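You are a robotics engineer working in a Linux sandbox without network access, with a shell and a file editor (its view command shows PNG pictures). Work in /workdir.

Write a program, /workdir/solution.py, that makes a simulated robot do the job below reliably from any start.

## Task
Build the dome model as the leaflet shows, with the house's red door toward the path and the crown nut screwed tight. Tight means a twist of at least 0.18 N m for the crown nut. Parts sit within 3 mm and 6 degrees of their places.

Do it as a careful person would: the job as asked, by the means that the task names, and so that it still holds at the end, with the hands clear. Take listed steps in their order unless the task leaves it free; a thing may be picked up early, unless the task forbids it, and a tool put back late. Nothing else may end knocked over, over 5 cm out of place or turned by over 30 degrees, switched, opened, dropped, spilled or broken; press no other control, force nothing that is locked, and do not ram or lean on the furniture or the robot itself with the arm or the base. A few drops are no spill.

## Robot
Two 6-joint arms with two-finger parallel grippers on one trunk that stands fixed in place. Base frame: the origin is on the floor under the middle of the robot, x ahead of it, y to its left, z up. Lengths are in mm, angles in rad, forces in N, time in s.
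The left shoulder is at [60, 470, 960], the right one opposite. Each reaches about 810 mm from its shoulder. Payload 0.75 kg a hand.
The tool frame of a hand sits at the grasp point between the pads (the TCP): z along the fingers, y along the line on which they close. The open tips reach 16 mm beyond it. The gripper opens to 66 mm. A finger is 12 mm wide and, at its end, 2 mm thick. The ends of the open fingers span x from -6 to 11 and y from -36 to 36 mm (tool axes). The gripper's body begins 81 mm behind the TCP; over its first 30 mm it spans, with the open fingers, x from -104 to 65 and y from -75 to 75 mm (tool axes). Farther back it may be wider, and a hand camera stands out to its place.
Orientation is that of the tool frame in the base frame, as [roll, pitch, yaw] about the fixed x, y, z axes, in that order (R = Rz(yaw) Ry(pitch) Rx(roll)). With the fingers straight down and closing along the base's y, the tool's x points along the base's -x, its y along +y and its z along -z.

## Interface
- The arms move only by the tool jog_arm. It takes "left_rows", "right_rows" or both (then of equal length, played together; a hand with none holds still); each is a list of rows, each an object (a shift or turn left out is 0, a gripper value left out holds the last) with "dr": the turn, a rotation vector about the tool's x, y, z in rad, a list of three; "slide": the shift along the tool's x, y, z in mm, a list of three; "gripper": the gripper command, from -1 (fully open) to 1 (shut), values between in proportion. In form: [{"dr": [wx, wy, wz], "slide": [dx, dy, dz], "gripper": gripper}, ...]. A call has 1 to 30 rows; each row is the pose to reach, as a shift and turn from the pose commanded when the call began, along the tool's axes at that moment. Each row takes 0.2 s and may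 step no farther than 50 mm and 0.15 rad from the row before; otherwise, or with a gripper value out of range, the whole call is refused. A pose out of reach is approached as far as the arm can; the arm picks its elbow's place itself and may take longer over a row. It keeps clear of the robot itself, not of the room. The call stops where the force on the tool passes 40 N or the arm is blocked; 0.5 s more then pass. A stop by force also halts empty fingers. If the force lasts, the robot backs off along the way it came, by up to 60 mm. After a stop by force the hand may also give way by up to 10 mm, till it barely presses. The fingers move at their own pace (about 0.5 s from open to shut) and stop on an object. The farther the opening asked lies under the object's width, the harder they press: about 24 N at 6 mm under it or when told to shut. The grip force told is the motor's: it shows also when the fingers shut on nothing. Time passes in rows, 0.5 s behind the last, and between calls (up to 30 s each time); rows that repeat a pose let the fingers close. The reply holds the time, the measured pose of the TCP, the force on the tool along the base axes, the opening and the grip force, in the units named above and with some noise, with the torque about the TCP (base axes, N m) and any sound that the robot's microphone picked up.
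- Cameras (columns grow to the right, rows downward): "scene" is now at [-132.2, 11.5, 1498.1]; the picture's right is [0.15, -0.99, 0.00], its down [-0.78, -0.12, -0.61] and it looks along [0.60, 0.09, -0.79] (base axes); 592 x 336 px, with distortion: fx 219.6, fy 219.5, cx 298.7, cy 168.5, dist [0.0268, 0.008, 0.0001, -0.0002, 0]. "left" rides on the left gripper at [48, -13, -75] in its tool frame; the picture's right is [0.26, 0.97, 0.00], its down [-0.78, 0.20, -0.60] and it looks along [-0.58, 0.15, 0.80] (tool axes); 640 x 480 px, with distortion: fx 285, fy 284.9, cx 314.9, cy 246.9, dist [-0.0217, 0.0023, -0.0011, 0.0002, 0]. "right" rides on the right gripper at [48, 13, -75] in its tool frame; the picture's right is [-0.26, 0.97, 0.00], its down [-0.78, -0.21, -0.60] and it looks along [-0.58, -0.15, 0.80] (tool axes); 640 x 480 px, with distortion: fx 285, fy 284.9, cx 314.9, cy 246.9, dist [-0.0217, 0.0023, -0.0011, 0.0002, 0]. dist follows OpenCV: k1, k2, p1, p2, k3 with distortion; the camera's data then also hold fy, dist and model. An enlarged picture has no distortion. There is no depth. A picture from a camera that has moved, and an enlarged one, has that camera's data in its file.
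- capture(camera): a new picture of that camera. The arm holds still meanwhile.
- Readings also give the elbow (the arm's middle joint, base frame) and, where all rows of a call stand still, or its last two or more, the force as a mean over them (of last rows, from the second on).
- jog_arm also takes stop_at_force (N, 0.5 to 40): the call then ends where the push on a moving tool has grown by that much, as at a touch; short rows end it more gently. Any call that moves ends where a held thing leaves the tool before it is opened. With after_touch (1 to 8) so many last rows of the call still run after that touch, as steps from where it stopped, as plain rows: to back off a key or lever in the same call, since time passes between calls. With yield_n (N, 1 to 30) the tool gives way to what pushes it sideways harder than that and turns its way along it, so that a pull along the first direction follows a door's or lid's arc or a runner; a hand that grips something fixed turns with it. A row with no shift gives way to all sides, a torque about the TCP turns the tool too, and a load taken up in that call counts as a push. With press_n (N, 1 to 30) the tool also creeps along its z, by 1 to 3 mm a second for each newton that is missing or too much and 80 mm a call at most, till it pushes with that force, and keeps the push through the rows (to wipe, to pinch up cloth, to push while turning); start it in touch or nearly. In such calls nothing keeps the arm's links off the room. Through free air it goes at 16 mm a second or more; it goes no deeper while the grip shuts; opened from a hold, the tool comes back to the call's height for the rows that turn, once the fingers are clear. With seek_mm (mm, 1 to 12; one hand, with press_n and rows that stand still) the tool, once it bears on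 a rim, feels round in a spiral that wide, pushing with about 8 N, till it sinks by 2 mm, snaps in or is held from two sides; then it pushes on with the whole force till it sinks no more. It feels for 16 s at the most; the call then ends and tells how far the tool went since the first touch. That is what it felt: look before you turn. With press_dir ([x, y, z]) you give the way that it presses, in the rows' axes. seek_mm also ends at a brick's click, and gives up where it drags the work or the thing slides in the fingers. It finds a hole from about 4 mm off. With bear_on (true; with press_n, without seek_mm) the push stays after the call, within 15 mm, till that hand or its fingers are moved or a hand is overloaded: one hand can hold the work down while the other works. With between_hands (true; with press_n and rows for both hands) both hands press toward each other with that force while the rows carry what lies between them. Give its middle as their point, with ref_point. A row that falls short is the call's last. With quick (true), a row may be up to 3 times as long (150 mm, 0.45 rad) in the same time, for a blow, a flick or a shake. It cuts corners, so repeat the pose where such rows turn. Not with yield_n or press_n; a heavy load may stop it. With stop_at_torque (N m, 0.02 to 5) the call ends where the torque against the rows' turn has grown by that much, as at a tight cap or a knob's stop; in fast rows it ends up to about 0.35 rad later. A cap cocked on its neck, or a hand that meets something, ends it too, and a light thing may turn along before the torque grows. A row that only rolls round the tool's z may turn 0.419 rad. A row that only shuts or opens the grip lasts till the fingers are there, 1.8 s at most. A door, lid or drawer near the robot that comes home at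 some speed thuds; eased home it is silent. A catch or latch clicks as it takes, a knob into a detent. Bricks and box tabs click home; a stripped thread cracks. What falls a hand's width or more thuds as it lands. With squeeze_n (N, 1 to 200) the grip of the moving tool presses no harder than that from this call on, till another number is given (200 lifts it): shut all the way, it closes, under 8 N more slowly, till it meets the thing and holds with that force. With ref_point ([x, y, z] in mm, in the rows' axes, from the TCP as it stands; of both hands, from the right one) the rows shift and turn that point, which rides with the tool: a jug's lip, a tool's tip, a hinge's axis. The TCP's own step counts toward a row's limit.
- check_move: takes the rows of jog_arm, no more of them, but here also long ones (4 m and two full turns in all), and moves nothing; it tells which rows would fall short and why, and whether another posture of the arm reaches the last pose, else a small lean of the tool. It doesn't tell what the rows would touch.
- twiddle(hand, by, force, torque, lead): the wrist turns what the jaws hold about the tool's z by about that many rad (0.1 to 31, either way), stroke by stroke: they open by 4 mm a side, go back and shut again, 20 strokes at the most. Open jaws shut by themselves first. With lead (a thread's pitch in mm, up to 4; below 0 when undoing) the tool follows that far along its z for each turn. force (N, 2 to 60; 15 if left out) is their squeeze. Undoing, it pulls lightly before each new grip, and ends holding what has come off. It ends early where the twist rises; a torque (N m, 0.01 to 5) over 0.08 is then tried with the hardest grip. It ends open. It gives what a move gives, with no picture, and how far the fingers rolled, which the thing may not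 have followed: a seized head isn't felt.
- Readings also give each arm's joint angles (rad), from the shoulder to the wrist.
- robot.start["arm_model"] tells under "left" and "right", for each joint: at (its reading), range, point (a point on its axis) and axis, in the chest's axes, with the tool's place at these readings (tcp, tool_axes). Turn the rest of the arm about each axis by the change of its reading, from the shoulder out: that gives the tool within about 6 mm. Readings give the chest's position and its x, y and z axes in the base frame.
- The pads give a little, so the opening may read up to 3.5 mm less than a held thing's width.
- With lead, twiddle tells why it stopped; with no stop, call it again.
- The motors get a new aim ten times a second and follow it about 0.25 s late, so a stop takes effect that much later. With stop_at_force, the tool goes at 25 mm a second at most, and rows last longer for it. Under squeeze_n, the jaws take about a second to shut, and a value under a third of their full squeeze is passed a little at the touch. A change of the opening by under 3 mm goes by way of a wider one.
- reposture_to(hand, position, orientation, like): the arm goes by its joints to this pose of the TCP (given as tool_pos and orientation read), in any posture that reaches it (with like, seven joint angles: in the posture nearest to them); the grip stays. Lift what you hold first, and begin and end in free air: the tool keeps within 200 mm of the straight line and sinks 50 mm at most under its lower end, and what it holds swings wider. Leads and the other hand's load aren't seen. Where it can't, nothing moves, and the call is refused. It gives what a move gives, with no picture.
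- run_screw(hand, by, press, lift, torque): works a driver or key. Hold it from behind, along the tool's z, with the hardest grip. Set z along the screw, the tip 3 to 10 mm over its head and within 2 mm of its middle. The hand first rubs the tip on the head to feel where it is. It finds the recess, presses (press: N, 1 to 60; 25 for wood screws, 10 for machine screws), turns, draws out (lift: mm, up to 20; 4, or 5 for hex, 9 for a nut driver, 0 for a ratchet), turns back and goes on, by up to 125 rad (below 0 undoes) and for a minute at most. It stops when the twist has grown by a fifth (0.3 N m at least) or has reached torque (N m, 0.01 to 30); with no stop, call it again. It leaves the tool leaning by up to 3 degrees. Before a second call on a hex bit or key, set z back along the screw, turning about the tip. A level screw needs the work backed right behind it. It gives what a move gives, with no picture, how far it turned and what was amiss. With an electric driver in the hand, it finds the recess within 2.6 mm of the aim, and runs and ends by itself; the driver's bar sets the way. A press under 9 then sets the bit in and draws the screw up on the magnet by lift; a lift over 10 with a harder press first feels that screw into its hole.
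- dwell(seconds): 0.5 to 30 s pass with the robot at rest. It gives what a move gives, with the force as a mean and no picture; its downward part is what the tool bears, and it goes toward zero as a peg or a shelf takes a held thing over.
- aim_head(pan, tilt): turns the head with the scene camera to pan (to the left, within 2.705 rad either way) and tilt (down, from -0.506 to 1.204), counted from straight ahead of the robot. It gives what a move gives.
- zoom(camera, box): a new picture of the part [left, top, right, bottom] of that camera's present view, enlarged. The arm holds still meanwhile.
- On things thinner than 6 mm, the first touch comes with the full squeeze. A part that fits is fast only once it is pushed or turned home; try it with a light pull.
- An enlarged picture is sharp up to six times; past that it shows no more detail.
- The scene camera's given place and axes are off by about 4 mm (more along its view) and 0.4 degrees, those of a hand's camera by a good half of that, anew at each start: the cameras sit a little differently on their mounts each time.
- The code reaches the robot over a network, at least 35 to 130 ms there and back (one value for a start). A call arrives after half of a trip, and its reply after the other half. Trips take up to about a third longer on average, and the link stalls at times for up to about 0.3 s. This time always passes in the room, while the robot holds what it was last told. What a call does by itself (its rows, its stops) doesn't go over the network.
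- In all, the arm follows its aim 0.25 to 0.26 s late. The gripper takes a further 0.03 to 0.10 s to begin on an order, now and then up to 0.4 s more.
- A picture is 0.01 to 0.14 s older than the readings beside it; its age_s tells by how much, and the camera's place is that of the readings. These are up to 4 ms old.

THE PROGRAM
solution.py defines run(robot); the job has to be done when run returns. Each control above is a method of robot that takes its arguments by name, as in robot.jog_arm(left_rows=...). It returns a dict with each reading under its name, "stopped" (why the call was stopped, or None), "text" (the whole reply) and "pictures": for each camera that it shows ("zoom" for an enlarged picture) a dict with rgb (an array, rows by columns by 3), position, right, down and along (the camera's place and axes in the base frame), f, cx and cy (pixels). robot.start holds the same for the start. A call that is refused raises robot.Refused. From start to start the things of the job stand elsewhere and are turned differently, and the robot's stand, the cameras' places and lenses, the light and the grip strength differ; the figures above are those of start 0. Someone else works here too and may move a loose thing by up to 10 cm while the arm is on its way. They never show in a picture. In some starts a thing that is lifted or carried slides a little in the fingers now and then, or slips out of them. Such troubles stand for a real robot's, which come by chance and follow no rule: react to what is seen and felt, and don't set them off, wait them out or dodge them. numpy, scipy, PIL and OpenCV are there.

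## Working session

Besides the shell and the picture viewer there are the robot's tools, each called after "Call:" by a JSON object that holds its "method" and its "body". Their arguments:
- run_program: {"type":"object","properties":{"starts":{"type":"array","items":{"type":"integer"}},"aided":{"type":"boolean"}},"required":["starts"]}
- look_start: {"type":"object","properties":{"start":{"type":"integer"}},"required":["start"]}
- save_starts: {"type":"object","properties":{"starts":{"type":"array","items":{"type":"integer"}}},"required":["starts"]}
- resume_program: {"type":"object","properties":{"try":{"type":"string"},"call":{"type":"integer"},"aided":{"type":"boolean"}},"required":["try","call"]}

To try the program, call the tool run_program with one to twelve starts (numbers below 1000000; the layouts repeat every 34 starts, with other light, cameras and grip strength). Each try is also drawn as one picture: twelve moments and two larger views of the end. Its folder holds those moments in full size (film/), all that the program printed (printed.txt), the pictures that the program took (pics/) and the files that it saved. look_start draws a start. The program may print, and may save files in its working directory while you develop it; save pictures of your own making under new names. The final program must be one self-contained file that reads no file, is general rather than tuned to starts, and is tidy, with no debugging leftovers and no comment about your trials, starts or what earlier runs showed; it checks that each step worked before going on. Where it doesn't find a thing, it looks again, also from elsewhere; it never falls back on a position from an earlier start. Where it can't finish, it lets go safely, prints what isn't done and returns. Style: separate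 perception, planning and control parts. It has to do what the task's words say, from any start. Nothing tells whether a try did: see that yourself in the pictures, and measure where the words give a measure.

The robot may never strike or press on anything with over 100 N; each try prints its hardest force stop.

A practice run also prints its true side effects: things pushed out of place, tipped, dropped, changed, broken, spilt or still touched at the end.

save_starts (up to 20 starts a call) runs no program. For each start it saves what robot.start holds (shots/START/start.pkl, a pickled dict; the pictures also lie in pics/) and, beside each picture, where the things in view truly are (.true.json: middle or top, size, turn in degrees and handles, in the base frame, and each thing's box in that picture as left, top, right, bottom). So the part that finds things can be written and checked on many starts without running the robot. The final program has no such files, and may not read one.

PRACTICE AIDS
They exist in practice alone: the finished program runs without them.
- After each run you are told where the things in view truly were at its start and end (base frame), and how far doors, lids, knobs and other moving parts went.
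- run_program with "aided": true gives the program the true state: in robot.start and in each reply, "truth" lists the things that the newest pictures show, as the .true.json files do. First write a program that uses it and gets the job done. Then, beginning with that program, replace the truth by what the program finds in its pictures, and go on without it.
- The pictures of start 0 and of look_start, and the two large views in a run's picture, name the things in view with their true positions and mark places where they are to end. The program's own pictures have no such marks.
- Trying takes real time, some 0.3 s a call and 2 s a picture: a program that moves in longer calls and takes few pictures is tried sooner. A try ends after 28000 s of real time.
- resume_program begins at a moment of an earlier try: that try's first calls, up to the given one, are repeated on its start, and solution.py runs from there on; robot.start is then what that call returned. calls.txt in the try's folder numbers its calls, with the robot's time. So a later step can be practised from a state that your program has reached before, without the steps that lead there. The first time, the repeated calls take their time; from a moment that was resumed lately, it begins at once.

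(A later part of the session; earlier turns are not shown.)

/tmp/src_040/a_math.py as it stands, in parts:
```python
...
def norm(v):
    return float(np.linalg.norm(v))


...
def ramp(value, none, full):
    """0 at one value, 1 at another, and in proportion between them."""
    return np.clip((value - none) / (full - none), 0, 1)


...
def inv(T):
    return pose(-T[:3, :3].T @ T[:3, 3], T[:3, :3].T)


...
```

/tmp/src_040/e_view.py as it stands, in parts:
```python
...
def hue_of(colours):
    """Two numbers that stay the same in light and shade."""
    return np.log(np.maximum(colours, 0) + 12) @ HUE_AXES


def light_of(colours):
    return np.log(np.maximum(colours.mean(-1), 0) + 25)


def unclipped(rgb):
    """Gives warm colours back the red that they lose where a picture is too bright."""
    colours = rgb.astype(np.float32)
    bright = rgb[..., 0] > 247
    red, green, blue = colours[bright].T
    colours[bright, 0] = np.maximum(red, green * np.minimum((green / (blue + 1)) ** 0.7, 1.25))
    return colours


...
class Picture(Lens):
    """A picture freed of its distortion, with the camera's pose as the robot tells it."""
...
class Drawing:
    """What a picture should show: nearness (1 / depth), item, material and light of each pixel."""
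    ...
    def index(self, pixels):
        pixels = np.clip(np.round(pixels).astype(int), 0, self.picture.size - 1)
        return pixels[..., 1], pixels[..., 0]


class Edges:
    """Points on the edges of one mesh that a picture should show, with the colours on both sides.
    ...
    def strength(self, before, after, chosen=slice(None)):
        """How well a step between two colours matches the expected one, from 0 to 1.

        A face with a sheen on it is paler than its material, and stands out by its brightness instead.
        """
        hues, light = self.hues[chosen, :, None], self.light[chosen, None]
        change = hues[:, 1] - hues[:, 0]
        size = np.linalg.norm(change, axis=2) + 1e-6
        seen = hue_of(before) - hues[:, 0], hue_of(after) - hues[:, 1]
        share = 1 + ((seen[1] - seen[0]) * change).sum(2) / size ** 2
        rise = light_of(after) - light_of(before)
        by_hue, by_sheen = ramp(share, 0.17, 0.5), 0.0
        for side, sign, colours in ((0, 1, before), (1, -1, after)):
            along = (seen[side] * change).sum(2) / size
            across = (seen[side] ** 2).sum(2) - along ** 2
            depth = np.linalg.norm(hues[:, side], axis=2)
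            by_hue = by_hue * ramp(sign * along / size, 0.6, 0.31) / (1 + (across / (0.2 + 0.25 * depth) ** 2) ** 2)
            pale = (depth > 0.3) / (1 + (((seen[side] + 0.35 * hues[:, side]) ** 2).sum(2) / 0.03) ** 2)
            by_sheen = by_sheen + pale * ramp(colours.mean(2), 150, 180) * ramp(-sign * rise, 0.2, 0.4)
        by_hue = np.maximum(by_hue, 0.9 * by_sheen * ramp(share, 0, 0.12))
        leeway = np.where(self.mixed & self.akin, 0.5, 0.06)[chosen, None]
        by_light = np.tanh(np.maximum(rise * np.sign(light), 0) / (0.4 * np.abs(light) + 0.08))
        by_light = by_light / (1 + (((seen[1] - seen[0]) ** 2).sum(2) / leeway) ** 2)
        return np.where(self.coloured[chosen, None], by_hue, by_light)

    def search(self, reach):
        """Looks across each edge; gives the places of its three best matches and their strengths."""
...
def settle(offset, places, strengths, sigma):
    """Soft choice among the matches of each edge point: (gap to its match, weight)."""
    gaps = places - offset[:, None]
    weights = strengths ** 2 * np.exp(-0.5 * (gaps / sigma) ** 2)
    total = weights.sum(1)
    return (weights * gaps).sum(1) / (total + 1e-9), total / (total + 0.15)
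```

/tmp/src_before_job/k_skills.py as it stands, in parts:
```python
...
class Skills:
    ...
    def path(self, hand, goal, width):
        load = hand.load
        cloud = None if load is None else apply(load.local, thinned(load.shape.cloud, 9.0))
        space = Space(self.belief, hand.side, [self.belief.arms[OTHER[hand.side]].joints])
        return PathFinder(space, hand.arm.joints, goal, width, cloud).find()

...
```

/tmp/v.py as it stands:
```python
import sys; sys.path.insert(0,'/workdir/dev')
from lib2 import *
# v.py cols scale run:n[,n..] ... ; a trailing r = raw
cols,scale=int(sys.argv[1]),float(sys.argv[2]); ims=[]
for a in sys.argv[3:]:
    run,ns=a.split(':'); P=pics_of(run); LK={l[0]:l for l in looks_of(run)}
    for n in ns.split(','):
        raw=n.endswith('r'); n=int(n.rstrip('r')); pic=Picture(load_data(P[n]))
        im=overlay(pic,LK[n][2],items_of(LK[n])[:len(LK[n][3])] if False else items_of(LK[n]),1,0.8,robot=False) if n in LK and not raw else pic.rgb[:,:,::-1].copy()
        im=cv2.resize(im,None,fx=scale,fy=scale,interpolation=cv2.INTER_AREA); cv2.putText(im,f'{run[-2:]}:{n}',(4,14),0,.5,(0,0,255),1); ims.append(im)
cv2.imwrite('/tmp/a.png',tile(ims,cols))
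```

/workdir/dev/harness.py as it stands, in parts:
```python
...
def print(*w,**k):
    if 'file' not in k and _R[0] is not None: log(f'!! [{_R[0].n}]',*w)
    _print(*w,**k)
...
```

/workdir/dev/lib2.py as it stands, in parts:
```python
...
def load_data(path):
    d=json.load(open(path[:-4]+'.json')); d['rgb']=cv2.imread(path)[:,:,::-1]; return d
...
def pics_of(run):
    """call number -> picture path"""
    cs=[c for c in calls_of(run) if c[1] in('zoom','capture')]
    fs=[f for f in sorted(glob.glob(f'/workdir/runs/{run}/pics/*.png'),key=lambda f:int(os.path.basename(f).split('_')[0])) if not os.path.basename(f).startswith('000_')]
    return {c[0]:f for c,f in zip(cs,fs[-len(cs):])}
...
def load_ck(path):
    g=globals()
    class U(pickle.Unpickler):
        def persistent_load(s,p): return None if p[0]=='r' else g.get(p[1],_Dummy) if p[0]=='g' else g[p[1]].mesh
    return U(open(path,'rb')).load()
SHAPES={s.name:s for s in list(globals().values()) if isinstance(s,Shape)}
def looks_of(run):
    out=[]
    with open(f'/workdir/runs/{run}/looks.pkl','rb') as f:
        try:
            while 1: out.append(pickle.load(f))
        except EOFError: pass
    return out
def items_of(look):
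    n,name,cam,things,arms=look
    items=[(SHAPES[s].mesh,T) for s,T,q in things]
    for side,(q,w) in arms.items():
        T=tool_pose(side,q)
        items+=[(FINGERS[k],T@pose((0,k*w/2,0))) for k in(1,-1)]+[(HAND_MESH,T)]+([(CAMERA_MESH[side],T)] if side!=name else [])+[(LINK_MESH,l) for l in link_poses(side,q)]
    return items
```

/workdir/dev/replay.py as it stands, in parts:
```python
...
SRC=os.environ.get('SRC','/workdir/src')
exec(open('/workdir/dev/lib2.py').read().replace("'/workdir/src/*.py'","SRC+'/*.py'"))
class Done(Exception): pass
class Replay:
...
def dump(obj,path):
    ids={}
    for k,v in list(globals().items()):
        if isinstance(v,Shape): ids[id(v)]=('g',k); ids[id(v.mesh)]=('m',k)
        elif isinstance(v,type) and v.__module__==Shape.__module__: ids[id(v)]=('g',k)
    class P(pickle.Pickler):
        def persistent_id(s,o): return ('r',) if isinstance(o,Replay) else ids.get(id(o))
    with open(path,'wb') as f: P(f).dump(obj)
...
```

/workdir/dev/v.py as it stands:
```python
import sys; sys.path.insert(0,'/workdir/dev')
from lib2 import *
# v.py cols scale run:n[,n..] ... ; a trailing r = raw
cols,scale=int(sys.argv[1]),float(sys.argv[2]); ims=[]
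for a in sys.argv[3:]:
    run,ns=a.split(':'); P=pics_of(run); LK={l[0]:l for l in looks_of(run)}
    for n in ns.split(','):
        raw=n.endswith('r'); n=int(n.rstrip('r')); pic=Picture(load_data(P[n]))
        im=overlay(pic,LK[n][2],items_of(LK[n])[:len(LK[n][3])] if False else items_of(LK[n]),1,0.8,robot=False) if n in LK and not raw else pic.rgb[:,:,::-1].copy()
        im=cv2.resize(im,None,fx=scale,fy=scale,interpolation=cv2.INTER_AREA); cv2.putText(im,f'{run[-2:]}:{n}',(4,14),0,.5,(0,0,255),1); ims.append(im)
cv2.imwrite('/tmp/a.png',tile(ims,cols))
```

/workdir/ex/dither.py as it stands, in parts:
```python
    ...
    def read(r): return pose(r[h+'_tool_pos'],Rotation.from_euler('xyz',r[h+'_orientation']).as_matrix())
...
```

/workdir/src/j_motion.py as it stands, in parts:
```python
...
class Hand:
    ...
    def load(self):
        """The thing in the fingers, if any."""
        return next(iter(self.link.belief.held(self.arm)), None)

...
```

```bash
cd /workdir; cat src/n_survey.py; ls dev
```

```text
# =============================================================================
# Control: taking stock
# =============================================================================

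class Survey:
    """Finds the things: with the scene camera first, with the hands' cameras where that does not do."""

    HEAD_AIMS = ((0.0, 0.85), (0.6, 0.85), (-0.6, 0.85), (0.0, 0.5))
    DISTRICTS = ((-40, 330, 0), (-40, -330, 0))
    SCAN = ((0, 0), (-60, 280), (-60, -280), (-190, 0), (-60, 520), (-60, -520), (140, 150), (140, -150))

    def __init__(self, skills):
        self.skills, self.eyes, self.belief = skills, skills.eyes, skills.belief
        self.haunts = {}

    def find_base(self):
        """Finds the base, and by its size the height of the table."""
        belief = self.belief
        for pan, tilt in self.HEAD_AIMS:
            self.eyes.aim_head(pan, tilt)
            middle = Search(belief, "scene", self.eyes.take("scene")).turf_middle()
            if middle is not None:
                ray = unit(belief.cameras["scene"].pose[:3, 3] - middle)
                belief.put(belief.table, None, pose(middle - TURF * UP), np.zeros(6))
                belief.loosen(belief.table, spread((0, 0, 30), 0), pose(R=turn_between(UP, ray)))
                belief.tie(belief.table, belief.cameras["scene"], (1, 1, 0, 0, 0, 1))
                if self.try_spot("scene", belief.base, middle):
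                    return self.eyes.look("scene", [belief.base], middle, 1.1 * BASE_RADIUS)
        raise Setback("the base was not found")

    def calibrate(self):
        """Lets each hand look over the things from two sides, which tells the offsets of its joints."""
        belief, middle = self.belief, apply(self.belief.base.pose, [60 * UP])
        for side, sign in zip(SIDES, (1, -1)):
            sights = 0
            for way in ((-1, 0, 0), (0, sign, 0), (-0.7, 0.7 * sign, 0), (-0.7, -0.7 * sign, 0)):
                if sights < 2 and self.skills.watch(side, middle, lambda ways: -3 * ways @ way, skip=belief.kit,
                                                    elevations=(46, 60), distances=(300,)):
                    if sights or find_bearings(belief, side, self.eyes.take(side)):
                        sights += self.eyes.look(side, belief.things).saw(belief.base)
            self.skills.rest(side)

    def try_spot(self, name, thing, spot, hints=()):
        """Looks for a thing at a spot, and in some poses. It stands upright unless it may have been upset."""
        picture = self.eyes.take(name, spot, 1.2 * thing.shape.radius + 25)
        search, upset = Search(self.belief, name, picture), thing in self.skills.upset
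        guesses = search.guesses(thing, spot, rest_poses(thing.shape)[:None if upset else 1])
        hinted = [(max(score for score, _ in guesses), T) for T in hints]
        leaning = search.leanings(thing, spot, guesses + hinted) if upset and thing.shape not in (BASE, RACK) else []
        return admit(self.belief, name, picture, thing, guesses + hinted, leaning)

    def try_haunts(self, name, thing):
        """Looks for a thing in the places that it came from and was going to."""
        for parent, local in self.haunts.get(thing, ()):
            T = parent.pose @ local
            picture = self.eyes.take(name, apply(T, thing.shape.centre), 1.2 * thing.shape.radius + 25)
            if admit(self.belief, name, picture, thing, [(1.0, T)]):
                return True
        return False

    def search(self, name, point=None, radius=None):
        """Looks for all that is missing in one view."""
        picture = self.eyes.look(name, self.belief.things, point, radius).picture
        for thing in self.belief.missing:
            spots = Search(self.belief, name, picture).spots(thing.shape)
            any(self.try_spot(name, thing, spot) for spot in spots[:4])

    def approach(self, targets, preference, **choices):
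        """Brings the nearer free hand to where its camera sees some points; gives its side, or None."""
        for side in sorted(SIDES, key=lambda side: norm(targets[0] - SHOULDER[side])):
            if self.skills.hands[side].load is None and self.skills.watch(side, targets, preference, **choices):
                return side
        return None

    def look_closely(self, thing, preference=lambda ways: np.zeros(len(ways)), **choices):
        targets = apply(thing.pose, thing.shape.cloud[::len(thing.shape.cloud) // 9])
        distances = [distance for distance in (180, 240, 320, 400) if distance > 2.2 * thing.shape.radius]
        return self.approach(targets, preference, skip=[thing], distances=distances, **choices)

    def search_haunts(self):
        for thing in self.belief.missing:
            self.try_haunts("scene", thing)

    def search_table(self):
        for point in apply(self.belief.table.pose, self.DISTRICTS):
            if self.belief.missing:
                self.search("scene", point, 260)

    def search_from_above(self, x, y):
        side = self.approach(apply(self.belief.table.pose, [(x, y, 30)]), lambda ways: ways[:, 0],
                             elevations=(55, 70), distances=(330,), skip=self.belief.kit)
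        if side is not None:
            self.search(side)

    def verify(self, things):
        """Takes another look at new finds that are easily mistaken."""
        for thing in things:
            if thing.found and (thing in self.haunts or thing.shape is MAST):
                self.second_look(thing)
            if thing.found and thing.shape is HOUSE:
                self.find_door(thing)

    def find_missing(self):
        """Searches in one way after another; a find that a second look does not bear out stays missing."""
        scans = [functools.partial(self.search_from_above, x, y) for x, y in self.SCAN]
        for search in (self.search_haunts, self.search_table, *scans):
            sought = self.belief.missing
            if sought:
                search()
                self.verify(sought)
        self.skills.upset.update(self.belief.missing)

    def second_look(self, thing):
        """Finds a thing anew with a hand's camera, which tells better how it lies and is turned."""
        side = self.look_closely(thing, elevations=(46, 60))
        if side is not None:
            self.eyes.look(side, [other for other in self.belief.things if other is not thing])
            self.belief.lose(thing)
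            self.try_spot(side, thing, thing.middle, [thing.pose])

    def find_door(self, house):
        """Makes sure which long side of the house has the door."""
        side = door_side(self.eyes.look("scene", [house], house.middle, 55), house)
        for sign in (-1, 1):
            name = side == 0 and self.look_closely(house, lambda ways: -3 * sign * ways @ house.pose[:3, 1])
            if name:
                self.eyes.look(name, self.belief.things)
                side = door_side(self.eyes.look(name, [house], house.middle, 55), house)
        if side < 0:
            self.belief.put(house, house.parent, house.local @ pose(R=rot_z(np.pi)), spread((2, 2, 1), (1, 1, 2)))

    def confirm(self, name, thing):
        """Looks closely at a thing where it is believed to be; it is lost if it should show there and does not."""
        for shift in (1, 5):
            self.belief.loosen(thing, spread((shift, shift, 0), (0, 0, shift)), inv(thing.pose) @ pose(thing.middle))
            fit = self.eyes.look(name, [thing], thing.middle, thing.shape.radius + 25)
            if fit.saw(thing, 14) or not fit.showed(thing, 14):
                return
        self.belief.lose(thing)

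    def take_stock(self, doubtful=()):
        """Looks whether the loose things are where they were, and finds those that are not."""
        belief = self.belief
        fits = [self.eyes.look("scene", belief.things, point, 260) for point in apply(belief.table.pose, self.DISTRICTS)]
        for thing in belief.kit:
            loose = thing.parent is belief.table and not any(fit.saw(thing, 10) for fit in fits)
            if thing.known and (loose or thing in doubtful):
                self.confirm("scene", thing)
        if belief.missing:
            for side in SIDES:
                self.skills.rest(side)
            self.find_missing()

    def inspect(self, parts):
        """Measures the parts on the base from two sides; one that should show and does not is lost."""
        belief, skills, names = self.belief, self.skills, []
        middle = apply(belief.base.pose, 80 * UP)
        for side, sign in zip(SIDES, (1, -1)):
            if parts and skills.hands[side].load is None and skills.watch(
                    side, middle[None], lambda ways: -2 * ways @ (-0.6, 0.8 * sign, 0), skip=belief.kit,
                    elevations=(20, 33), distances=(320,)):
                self.eyes.look(side, belief.things)
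                names.append(side)
        for scale in (1, 3):
            for thing in parts:
                belief.loosen(thing, scale * spread(0.8, 1.2))
            fits = [self.eyes.look(name, [belief.base, *parts], middle, 150) for name in (names + ["scene"])[:2] if parts]
            parts = [thing for thing in parts if not any(fit.saw(thing, 10) for fit in fits)
                     and any(fit.showed(thing, 20) for fit in fits)]
        for thing in parts:
            if all(fit.missed(thing, 20) for fit in fits if fit.showed(thing, 20)):
                belief.lose(thing)
audit.py
base_fit.pkl
bench.py
c2.py
chk_body.py
close.py
cstat.py
cstat2.py
ed.py
errmodel.py
ex_base.py
fine.py
fine2.py
fit_base.py
fit_base2.py
fit_finger.py
fit_finger2.py
fit_parts.py
fit_parts2.py
fit_strip.py
fitplay.py
harness.py
harvest.py
jlog.py
kin0.py
lib.py
lib2.py
mk.sh
mock.py
mock_begin.py
mont.py
mount.py
mount2.py
mount3.py
plan_test.py
quant.py
r_tmp.py
refit.py
refit_all.py
refit_rib.py
replay.py
replay7.py
slide_test.py
survey_test.py
v.py
why.py
world.py
```

```bash
cd /workdir; cat dev/ed.py; cp -r src /tmp/src_041pre; python3 - <<'E'
import sys; sys.path.insert(0,'/workdir/dev')
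p='/workdir/src/e_view.py'; s=open(p).read()
s=s.replace("bright = rgb[..., 0] > 247","bright = rgb[..., 0] > 230")
old=s[s.index("        A face with a sheen on it is paler"):s.index("        leeway = np.where(self.mixed")]
new='''        A face with a sheen on it is paler than its material, and stands out by its brightness instead;
        a warm one may be burnt out altogether.
        """
        hues, light = self.hues[chosen, :, None], self.light[chosen, None]
        change = hues[:, 1] - hues[:, 0]
        size = np.linalg.norm(change, axis=2) + 1e-6
        seen = hue_of(before) - hues[:, 0], hue_of(after) - hues[:, 1]
        share = 1 + ((seen[1] - seen[0]) * change).sum(2) / size ** 2
        rise = light_of(after) - light_of(before)
        warmth = before[..., :2].mean(2), after[..., :2].mean(2)
        by_hue, by_sheen, by_glare = ramp(share, 0.17, 0.5), 0.0, 0.0
        for side, sign, colours in ((0, 1, before), (1, -1, after)):
            along = (seen[side] * change).sum(2) / size
            across = (seen[side] ** 2).sum(2) - along ** 2
            depth = np.linalg.norm(hues[:, side], axis=2)
            by_hue = by_hue * ramp(sign * along / size, 0.6, 0.31) / (1 + (across / (0.2 + 0.25 * depth) ** 2) ** 2)
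            pale = (depth > 0.3) / (1 + (((seen[side] + 0.35 * hues[:, side]) ** 2).sum(2) / 0.03) ** 2)
            by_sheen = by_sheen + pale * ramp(colours.mean(2), 150, 180) * ramp(-sign * rise, 0.2, 0.4)
            burnt = (hues[:, side, :, 0] > 0.5) * ramp(warmth[side], 205, 228) * ramp(warmth[side] - warmth[1 - side], 6, 22)
            by_glare = by_glare + burnt / (1 + ((seen[1 - side] ** 2).sum(2) / 0.2) ** 2)
        by_hue = np.maximum(by_hue, 0.9 * np.maximum(by_sheen * ramp(share, 0, 0.12), 0.9 * by_glare))
'''
s=s.replace(old,new); open(p,'w').write(s)
E
cat > /tmp/g2.py <<'E'
import sys,os; sys.path.insert(0,'/workdir/dev')
from replay import *
rng=np.random.default_rng(0); out=[]
def q_of(e,reach=4):
    pl,st=e.search(reach); g,w=settle(np.zeros(len(e)),pl,st,1.3); return w[e.plain].mean()
for k in range(20,32):
    run=f'040_start{k}'; P=pics_of(run); L=looks_of(run)
    ck=sorted(glob.glob(f'/workdir/runs/{run}/ck_*.pkl'))[0]; job=load_ck(ck)
    sel=[l for l in L if l[0] in P and (l[0]%9==0 or any(q is not None and q<0.25 and s in('rib','nut','mast','hoop') for s,T,q in l[3]))]
    for l in sel:
        pic=Picture(load_data(P[l[0]])); pic.gain=job.eyes.lenses[l[1]].gain
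        items=items_of(l); dr=Drawing(pic,l[2],items)
        for s,T,q in l[3]:
            if q is None or s in('base','rack'): continue
            e=Edges(dr,SHAPES[s].mesh,inv(l[2])@T)
            if e.plain.sum()<20: continue
            a=q_of(e); px=e.pixel.copy(); b=[]
            for _ in range(3):
                an=rng.uniform(0,6.28); e.pixel=px+rng.uniform(12,40)*np.array([np.cos(an),np.sin(an)]); b.append(q_of(e))
            out.append((k,l[0],s,q,a,max(b),e.plain.sum()))
pickle.dump(out,open(sys.argv[1],'wb'))
E
(SRC=/tmp/src_041pre OMP_NUM_THREADS=1 python3 /tmp/g2.py /tmp/g_old.pkl & OMP_NUM_THREADS=1 python3 /tmp/g2.py /tmp/g_new.pkl; wait)
cat > /tmp/g3.py <<'E'
import pickle,numpy as np
a=pickle.load(open('/tmp/g_old.pkl','rb')); b=pickle.load(open('/tmp/g_new.pkl','rb')); print(len(a),len(b))
for s in sorted({x[2] for x in a}):
    A=np.array([x[4:6] for x in a if x[2]==s]); B=np.array([x[4:6] for x in b if x[2]==s])
    print(s,len(A),'true',np.percentile(A[:,0],[2,10,50]).round(2),np.percentile(B[:,0],[2,10,50]).round(2),'false',np.percentile(A[:,1],[50,90,99]).round(2),np.percentile(B[:,1],[50,90,99]).round(2))
for x,y in zip(a,b):
    if abs(x[4]-y[4])>0.1 or y[5]-x[5]>0.06: print(x[:3],'%.2f -> %.2f ; false %.2f -> %.2f'%(x[4],y[4],x[5],y[5]),x[6])
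print('still low'); 
for y in b:
    if y[4]<0.3 and y[2] in('rib','nut','mast','hoop'): print(y[:3],'%.2f'%y[4],y[6],end='; ')
E
python3 /tmp/g3.py
```

```text
def sub(p,a,b):
    p='/workdir/'+p; s=open(p).read(); assert s.count(a)==1,(p,a,s.count(a)); open(p,'w').write(s.replace(a,b))
def cut(p,a,b,new):
    p='/workdir/'+p; s=open(p).read(); assert s.count(a)==1,(p,a,s.count(a)); i=s.index(a); j=s.index(b,i) if b else len(s); open(p,'w').write(s[:i]+new+s[j:])
1061 1061
hoop 119 true [0.03 0.77 0.84] [0.03 0.77 0.84] false [0.1  0.22 0.39] [0.1  0.22 0.39]
house 89 true [0.33 0.39 0.62] [0.33 0.39 0.62] false [0.03 0.13 0.24] [0.03 0.14 0.24]
mast 143 true [0.19 0.62 0.79] [0.19 0.62 0.79] false [0.04 0.18 0.51] [0.05 0.18 0.51]
nut 69 true [0.05 0.09 0.71] [0.09 0.36 0.71] false [0.04 0.1  0.17] [0.05 0.11 0.17]
rib 484 true [0.14 0.65 0.82] [0.51 0.67 0.82] false [0.08 0.33 0.73] [0.08 0.34 0.73]
roof 84 true [0.45 0.54 0.67] [0.45 0.54 0.67] false [0.04 0.17 0.27] [0.05 0.17 0.27]
tree 73 true [0.56 0.73 0.82] [0.56 0.73 0.82] false [0.04 0.13 0.2 ] [0.04 0.13 0.2 ]
(20, 513, 'rib') 0.68 -> 0.68 ; false 0.01 -> 0.10 69
(22, 486, 'mast') 0.67 -> 0.67 ; false 0.03 -> 0.09 29
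(23, 295, 'rib') 0.14 -> 0.76 ; false 0.03 -> 0.18 169
(23, 296, 'rib') 0.12 -> 0.76 ; false 0.01 -> 0.17 167
(23, 312, 'rib') 0.08 -> 0.61 ; false 0.03 -> 0.19 167
(23, 313, 'rib') 0.07 -> 0.51 ; false 0.03 -> 0.17 169
(23, 329, 'rib') 0.08 -> 0.63 ; false 0.08 -> 0.20 166
(23, 330, 'rib') 0.05 -> 0.52 ; false 0.01 -> 0.02 167
(23, 345, 'rib') 0.13 -> 0.69 ; false 0.08 -> 0.36 169
(23, 346, 'rib') 0.16 -> 0.59 ; false 0.06 -> 0.19 168
(23, 351, 'house') 0.31 -> 0.31 ; false 0.06 -> 0.16 26
(23, 351, 'roof') 0.46 -> 0.46 ; false 0.09 -> 0.15 24
(23, 362, 'rib') 0.12 -> 0.59 ; false 0.01 -> 0.03 167
(23, 378, 'rib') 0.08 -> 0.33 ; false 0.05 -> 0.06 169
(23, 379, 'rib') 0.09 -> 0.33 ; false 0.01 -> 0.13 166
(23, 695, 'nut') 0.36 -> 0.54 ; false 0.07 -> 0.07 50
(24, 515, 'nut') 0.12 -> 0.37 ; false 0.05 -> 0.08 33
(24, 519, 'nut') 0.07 -> 0.39 ; false 0.05 -> 0.05 29
(24, 521, 'nut') 0.08 -> 0.38 ; false 0.05 -> 0.11 29
(24, 537, 'nut') 0.09 -> 0.36 ; false 0.03 -> 0.07 33
(24, 541, 'nut') 0.09 -> 0.34 ; false 0.02 -> 0.07 30
(24, 543, 'nut') 0.10 -> 0.36 ; false 0.02 -> 0.09 27
(24, 559, 'nut') 0.11 -> 0.37 ; false 0.01 -> 0.10 31
(24, 563, 'nut') 0.08 -> 0.20 ; false 0.02 -> 0.07 31
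(24, 565, 'nut') 0.09 -> 0.29 ; false 0.00 -> 0.05 29
still low
(20, 71, 'rib') 0.23 22; (20, 179, 'mast') 0.19 102; (20, 180, 'mast') 0.18 102; (23, 394, 'rib') 0.04 162; (24, 539, 'nut') 0.18 22; (24, 563, 'nut') 0.20 31; (24, 565, 'nut') 0.29 29; (25, 578, 'nut') 0.04 30; (26, 503, 'hoop') 0.01 180; (26, 507, 'hoop') 0.05 137; (26, 508, 'hoop') 0.02 266; (26, 509, 'hoop') 0.02 266; (28, 104, 'rib') 0.26 55; (28, 636, 'nut') 0.04 32; (31, 206, 'mast') 0.08 35; (31, 207, 'mast') 0.09 35; 
```

```bash
cd /workdir; python3 dev/v.py 3 0.8 040_start26:503,508 040_start20:179 040_start31:206 040_start25:578 040_start28:636; grep -n -A12 "\[503\]" runs/040_start26/log.txt | cut -c1-200; grep -n -B3 -A6 "\[179\]" runs/040_start20/log.txt | cut -c1-200
```

```text
410:   [503] look right: hoop:0.01/180
411:!! [503] Setback: the right hand lost sight of the hoop
412-== checkpoint 503 recover
413-   [506] look scene: base:0.71/264 rack:0.76/246 rib:0.87/41 rib:0.86/39 rib:0.78/34 rib:0.74/31 house:0.45/30 mast:0.78/29 roof:0.66/26 rib:0.81/25 rib:0.75/14
414-   [507] look scene: base:0.72/241 hoop:0.04/137 rib:0.83/39 rib:0.84/37 mast:0.70/36 rib:0.72/32 rib:0.84/28 house:0.42/27 nut:0.84/26 rib:0.86/25 roof:0.66/22 rib:0.81/14
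415-   [508] look scene: hoop:0.02/266
416-   [509] look scene: hoop:0.02/267
417-   [510] admit scene hoop False [1.] []
418-   [511] admit scene hoop False [1.] []
419-   [512] look scene: base:0.72/264 rack:0.77/244 rib:0.87/41 rib:0.86/39 rib:0.78/34 rib:0.73/31 mast:0.76/30 house:0.46/30 roof:0.67/26 rib:0.84/24 rib:0.75/14
420-   [513] admit scene hoop False [-0.26] []
421-   [514] look scene: base:0.72/242 rib:0.83/39 rib:0.85/37 mast:0.72/32 rib:0.74/31 rib:0.83/28 house:0.42/27 nut:0.83/25 rib:0.86/25 roof:0.70/21 rib:0.81/14
422-   [515] admit scene hoop True [0.6] [] [ 644.36 -385.48  745.08] [-0. -0.  1.] 0
423-   [517] look right: base:0.80/95 rib:0.65/9
143-== checkpoint 176 right tree
144-   [177] look scene: rack:0.68/245 base:0.77/150 mast:0.28/46 rib:0.71/37 rib:0.81/37 rib:0.84/35 rib:0.81/30 rib:0.86/29 tree:0.82/18 tree:0.85/18 rib:0.69/11
145-   [178] look scene: base:0.76/164 hoop:0.83/115
146:   [179] look scene: mast:0.19/106
147-   [180] look scene: mast:0.19/105
148-   [181] look scene: 
149-   [186] look scene: base:0.75/294 rack:0.69/249 rib:0.71/37 rib:0.82/37 rib:0.53/35 rib:0.85/35 rib:0.82/35 rib:0.86/35 house:0.40/34 roof:0.56/33 tree:0.82/18 tree:0.86/18
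150-   [187] admit scene mast False [ 0.   -0.   -0.02 -0.04  0.08  0.08 -0.33] [0.08 0.08 0.  ]
151-   [188] admit scene mast False [-0.48 -0.09 -0.04 -0.05 -0.44 -0.43 -0.58] [-0.02 -0.04 -0.01]
152-   [189] admit scene mast False [-0.46  0.   -0.    0.01 -0.24 -0.25 -0.59] [0.02 0.02 0.02]
```

View /tmp/a.png

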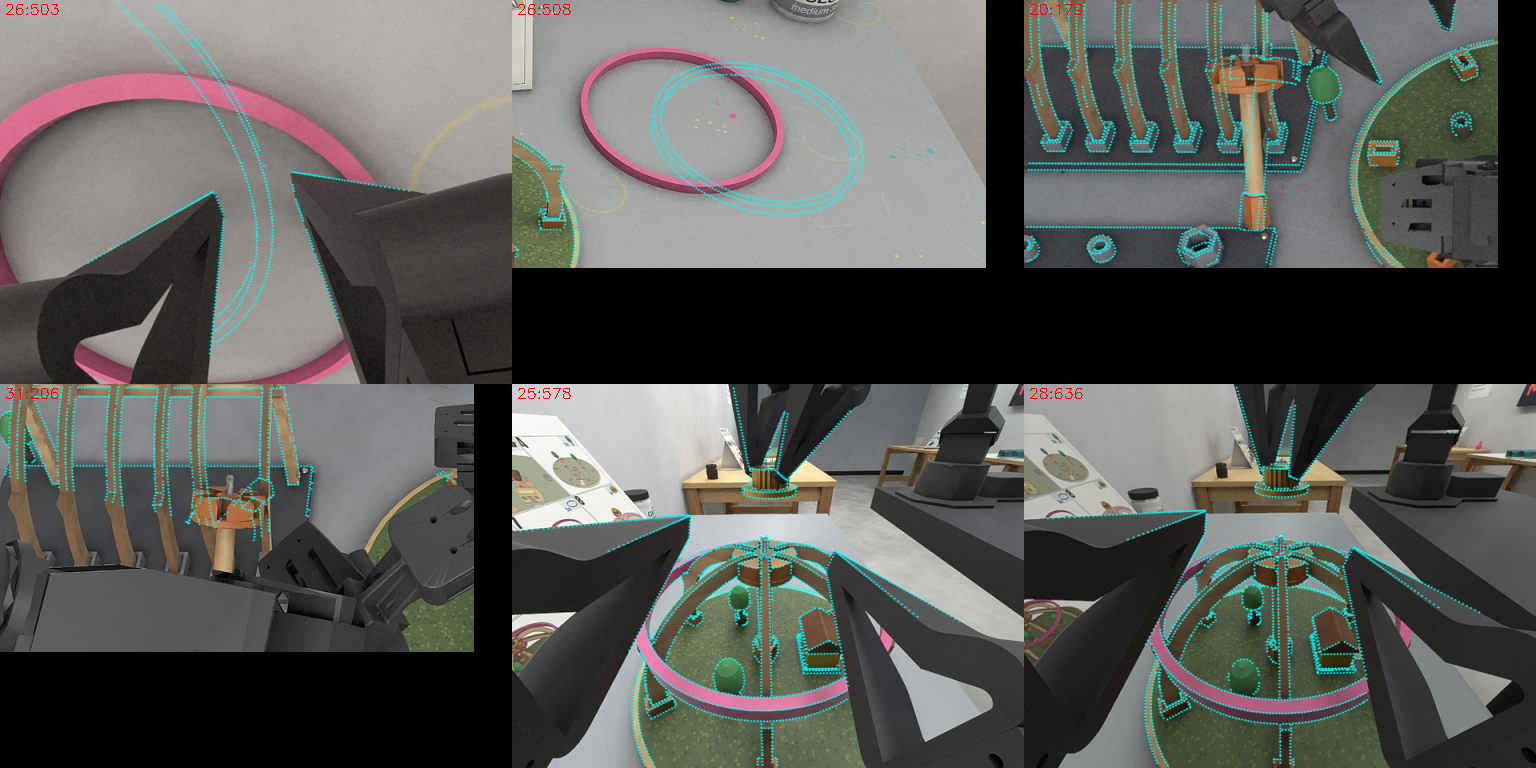

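```bash
cd /workdir; cat src/i_views.py src/j_motion.py
```

```text
# =============================================================================
# Planning: where to look from
# =============================================================================

def rest_joints(side):
    """A posture beside the table, out of the scene camera's way."""
    sign = 1 if side == "left" else -1
    return solve_joints(side, pose((300, sign * 560, 1090), rot_z(sign * 0.35) @ np.diag([-1.0, 1.0, -1.0])))


def unhidden(space, eyes, targets):
    """For each eye, the share of the targets that nothing hides."""
    rays = eyes[:, None] - targets
    steps = np.concatenate([np.arange(9, 60, 4), np.arange(60, 300, 9)])[:, None]
    points = targets[:, None] + unit(rays)[:, :, None] * np.minimum(steps, np.linalg.norm(rays, axis=2)[..., None, None])
    gaps = space.tree.query(points, distance_upper_bound=14)[0]
    return (gaps > np.clip(steps[:, 0] / 7, 2.6, 13)).all(2).mean(1)


def viewpoints(belief, space, sight, targets, preference, elevations=(20, 33, 46, 60), distances=(180, 240, 320)):
    """Postures from which a hand's camera sees some points, the best first.

    The arm keeps clear of space, the view of sight. preference gives the cost of each direction toward the camera.
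    """
    middle, side = targets.mean(0), space.side
    choices = itertools.product(np.arange(0, 360, 15) * DEG, np.array(elevations) * DEG, distances)
    turns, rises, distances = np.array(list(choices)).T
    outward = np.c_[np.cos(turns) * np.cos(rises), np.sin(turns) * np.cos(rises), np.sin(rises)]
    eyes = middle + outward * distances[:, None]
    right = unit(np.cross(UP, outward))
    cameras = np.tile(np.eye(4), (len(eyes), 1, 1))
    cameras[:, :3] = np.stack([right, np.cross(-outward, right), -outward, eyes], -1)
    aims = np.array([pose(R=rot_z(roll) @ rot(X_AXIS * -0.25)) for roll in np.arange(0, 360, 45) * DEG])
    tools = cameras[:, None] @ aims @ inv(belief.cameras[side].local)
    costs = posture_cost(side, [tools])
    reached = np.isfinite(costs).any(1)
    shares = np.zeros(len(eyes))
    shares[reached] = unhidden(sight, eyes[reached], targets)
    costs += (distances / 350 + preference(outward) + np.where(shares > 0, 2.5 * (1 - shares), np.inf))[:, None]
    joints = solve_joints(side, tools)
    costs += 0.06 * np.abs(joints - belief.arms[side].joints).sum(-1)
    for i in np.argsort(costs, axis=None)[:min(np.isfinite(costs).sum(), 400)]:
        q = joints.reshape(-1, 6)[i]
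        if space.arm_gap(q, OPEN, most=42) > 40:
            yield q
# =============================================================================
# Control: moving a hand and taking pictures
# =============================================================================

class Setback(Exception):
    """A step did not work out."""


class Link:
    """The robot's calls; each reply brings the belief up to date."""

    def __init__(self, robot, belief, reply):
        self.robot, self.belief, self.reply = robot, belief, reply

    def call(self, name, **arguments):
        try:
            reply = getattr(self.robot, name)(**arguments)
        except self.robot.Refused as refusal:
            raise Setback(f"{name} was refused: {refusal}") from refusal
        if "left_width" in reply:
            self.reply = reply
            self.belief.take_readings(reply)
        return reply


def finger_command(width):
    return float(np.clip(1 - 2 * width / OPEN, -1, 1))


def eased(path, stride=48.0):
    """Rows along a path in joint space that start and end slowly."""
    path = np.array(path)
    along = np.concatenate([[0], np.cumsum(np.linalg.norm(np.diff(path, axis=0) * PathFinder.SCALE, axis=1) + 1e-6)])
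    stops = [0.0]
    while stops[-1] < along[-1]:
        stops.append(stops[-1] + min(stride, stride / 4 + 0.55 * min(stops[-1], along[-1] - stops[-1] - stride / 4)))
    return np.array([np.interp(stops[1:], along, column) for column in path.T]).T


def short_steps(start, aims):
    """Poses that lead through some aims in steps that one row may take."""
    steps = []
    for aim in aims:
        change = to_twist(inv(start) @ aim)
        count = int(max(norm(change[:3]) / 47, norm(change[3:]) / 0.125)) + 1
        steps += [between(start, aim, (k + 1) / count) for k in range(count)]
        start = aim
    return steps


class Hand:
    """Moves one arm. Its joints sag under their load and trail their command by some play, so the
    command leads the wanted pose by both, and by a trim that is learnt from the readings."""

    GIVE = np.array([0, 2.7, 2.4, 10, 10, 0]) * 1e-3
    PLAY = np.array([2.3, 4.0, 8.0, 3.5, 3.3, 2.5]) * 1e-3
    PLAY_PER_LOAD = np.array([0, 1.4, 0, 0, 0, 0]) * 1e-3
    STIFFNESS = np.array([43, 265, 227, 78, 37, 10.4])
    RUN_UP = np.array([5, 14, 14, 8, 8, 8]) * 1e-3
    FULL_SQUEEZE = 200

    def __init__(self, link, side):
        self.link, self.side, self.arm = link, side, link.belief.arms[side]
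        self.aim, self.lost = tool_pose(side, self.arm.read), True
        self.trim, self.trend = np.zeros(6), np.zeros(6)
        self.span, self.gripping, self.squeeze = OPEN, False, self.FULL_SQUEEZE

    @property
    def load(self):
        """The thing in the fingers, if any."""
        return next(iter(self.link.belief.held(self.arm)), None)

    @property
    def hold(self):
        return Hold(self.side, inv(self.load.local), self.span)

    def lead(self, read):
        load = arm_load(self.side, read)
        return (self.PLAY + self.PLAY_PER_LOAD * np.abs(load)) * self.trend - self.GIVE * load

    def regain_aim(self):
        """Sets the command afresh to where the tool is; it must be in free air."""
        self.trim, self.trend = np.zeros(6), np.zeros(6)
        aim = tool_pose(self.side, self.arm.read + self.lead(self.arm.read))
        self.link.call("reposture_to", hand=self.side, position=aim[:3, 3].tolist(),
                       orientation=Rotation.from_matrix(aim[:3, :3]).as_euler("xyz").tolist())
        self.aim, self.lost = aim, False

    def send(self, aims, gripper=None, squeeze=FULL_SQUEEZE):
        """Takes the command through some poses, in as few calls as it can.

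        It goes on after a row that lagged, and after a stop for a thing having left the tool unless the fingers
        have shut on nothing.
        """
        aims, options, halts = list(aims), {}, 0
        if gripper is not None:
            self.gripping = gripper == 1
        if gripper == 1 and squeeze != self.squeeze:
            self.squeeze = options["squeeze_n"] = squeeze
        while aims:
            aims = short_steps(self.aim, aims)
            twists = [to_twist(inv(self.aim) @ aim) for aim in aims[:30]]
            twists = itertools.takewhile(lambda twist: norm(twist[3:]) < 1.9, twists)
            rows = [{"slide": twist[:3].tolist(), "dr": twist[3:].tolist()} for twist in twists]
            if gripper is not None:
                rows[0]["gripper"] = gripper
            reply = self.link.call("jog_arm", **{self.side + "_rows": rows}, **options)
            trouble = reply["stopped"] or next((reply[key] for key in reply if "out of reach" in key), None)
            halt = re.search(r"row (\d+).*(left the tool|short by \d\.)", str(trouble))
            if not trouble:
                self.aim, aims = aims[len(rows) - 1], aims[len(rows):]
            elif halt and halts < 3 and (not self.gripping or self.arm.width > 2):
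                halts += 1
                self.aim, aims = tool_pose(self.side, self.arm.read), aims[min(int(halt[1]), len(aims) - 1):]
            else:
                self.aim, self.lost = tool_pose(self.side, self.arm.read), True
                raise Setback(f"the {self.side} arm stopped: {trouble}")

    def play(self, joints, learn=True, torques=None, wait=False, **options):
        """Moves the joints through a list of true angles, one row for each, with more torques on them if given.

        With wait, the fingers move first.
        """
        reads = [self.arm.reading_for(q) for q in joints]
        pushes = np.zeros((len(reads), 6)) if torques is None else torques / self.STIFFNESS
        aims, last = [self.aim] * wait, self.arm.read
        for read, push in zip(reads, pushes):
            moving = np.abs(read - last) > 1.5e-3
            self.trend = np.where(moving, np.sign(read - last), self.trend)
            last = np.where(moving, read, last)
            aims.append(tool_pose(self.side, read + self.lead(read) + self.trim + push))
        self.send(aims, **options)
        if learn:
            self.trim = np.clip(self.trim + 0.55 * (reads[-1] - self.arm.read), -0.04, 0.04)

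    def follow(self, tools, **options):
        """Moves the tool through a list of true poses."""
        joints = solve_joints(self.side, np.array(tools))
        if joint_room(joints).min() < -0.12:
            raise Setback(f"the {self.side} arm does not reach there")
        self.play(joints, **options)

    def glide(self, T, stride=12.0, **options):
        """Moves the tool in a straight line to a true pose, slowing down at the end."""
        start = self.arm.pose
        change = to_twist(inv(start) @ T)
        length, left = max(norm(change[:3]), 200 * norm(change[3:])), [0.0]
        while left[-1] + min(stride, 3 + left[-1]) < length - 2:
            left.append(left[-1] + min(stride, 3 + left[-1]))
        self.follow([between(start, T, 1 - distance / (length + 1e-6)) for distance in left[::-1]], **options)

    def run_up(self, start, T):
        """Goes back to a start and comes from there, so that each joint ends on a known side of its play."""
        first, last = solve_joints(self.side, np.array([start, T]))
        way = np.where(np.abs(last - first) > 2e-3, np.sign(last - first), np.where(self.trend < 0, -1, 1))
        first = last - way * np.maximum(np.abs(last - first), self.RUN_UP)
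        self.play([first + (last - first) * share for share in (0.5, 0, 0, 0.35, 0.65, 0.85, 1)])

    def carry_on(self, tools):
        """Moves the command as a list of poses moves from its first, so that no joint crosses its play unasked."""
        joints = solve_joints(self.side, np.array(tools))
        commands = solve_joints(self.side, self.aim) + joints[1:] - joints[0]
        self.send([tool_pose(self.side, q) for q in commands])

    def rock(self, T, point, down, sideways, turns=2):
        """With the tool at T, presses a point of what it holds down and round about, by so many newtons."""
        q = solve_joints(self.side, T)
        forces = [sideways * heading(a) - down * UP for a in np.arange(8 * turns) * np.pi / 4]
        forces = np.array([-0.5 * down * UP] + forces + [-down * UP, -0.3 * down * UP])
        self.play([q] * len(forces), learn=False, torques=forces @ levers(self.side, q, point).T)

    def set_fingers(self, width, **options):
        self.send([self.aim], gripper=finger_command(width), **options)
        return self.arm.width


class Eyes:
    """Takes enlarged pictures and fits the belief to them."""

    def __init__(self, link, lenses):
        self.link, self.belief, self.lenses = link, link.belief, lenses

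    def aim_head(self, pan, tilt):
        self.link.call("aim_head", pan=pan, tilt=tilt)
        self.lenses["scene"] = Picture(self.link.call("capture", camera="scene")["pictures"]["scene"]).balance()
        self.belief.mount_scene(self.lenses["scene"])

    def take(self, name, point=None, radius=None):
        """A picture of a ball round a point, as far as the camera sees it; the whole view if none is given."""
        lens = self.lenses[name]
        half, middle = lens.size / 2, lens.size / 2
        if point is not None:
            seen = apply(inv(self.belief.cameras[name].pose), point)
            if seen[2] > NEAR:
                half = half * np.clip(lens.f * radius * norm(seen) / seen[2] ** 2 / half[1], 1 / 6, 1)
                middle = np.clip(lens.project(seen), half, lens.size - half)
        box = np.concatenate([middle - half, middle + half]).round().astype(int).tolist()
        picture = Picture(self.link.call("zoom", camera=name, box=box)["pictures"]["zoom"])
        picture.gain = lens.gain
        return picture

    def look(self, name, things, point=None, radius=None):
        """Fits some things to a new picture. The table round the base tells a hand camera's colour cast."""
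        fit = Fit(self.belief, name, self.take(name, point, radius)).run(things)
        if name in SIDES and fit.saw(self.belief.base, 100):
            self.lenses[name].balance(fit.surroundings(self.belief.base))
        return fit
```

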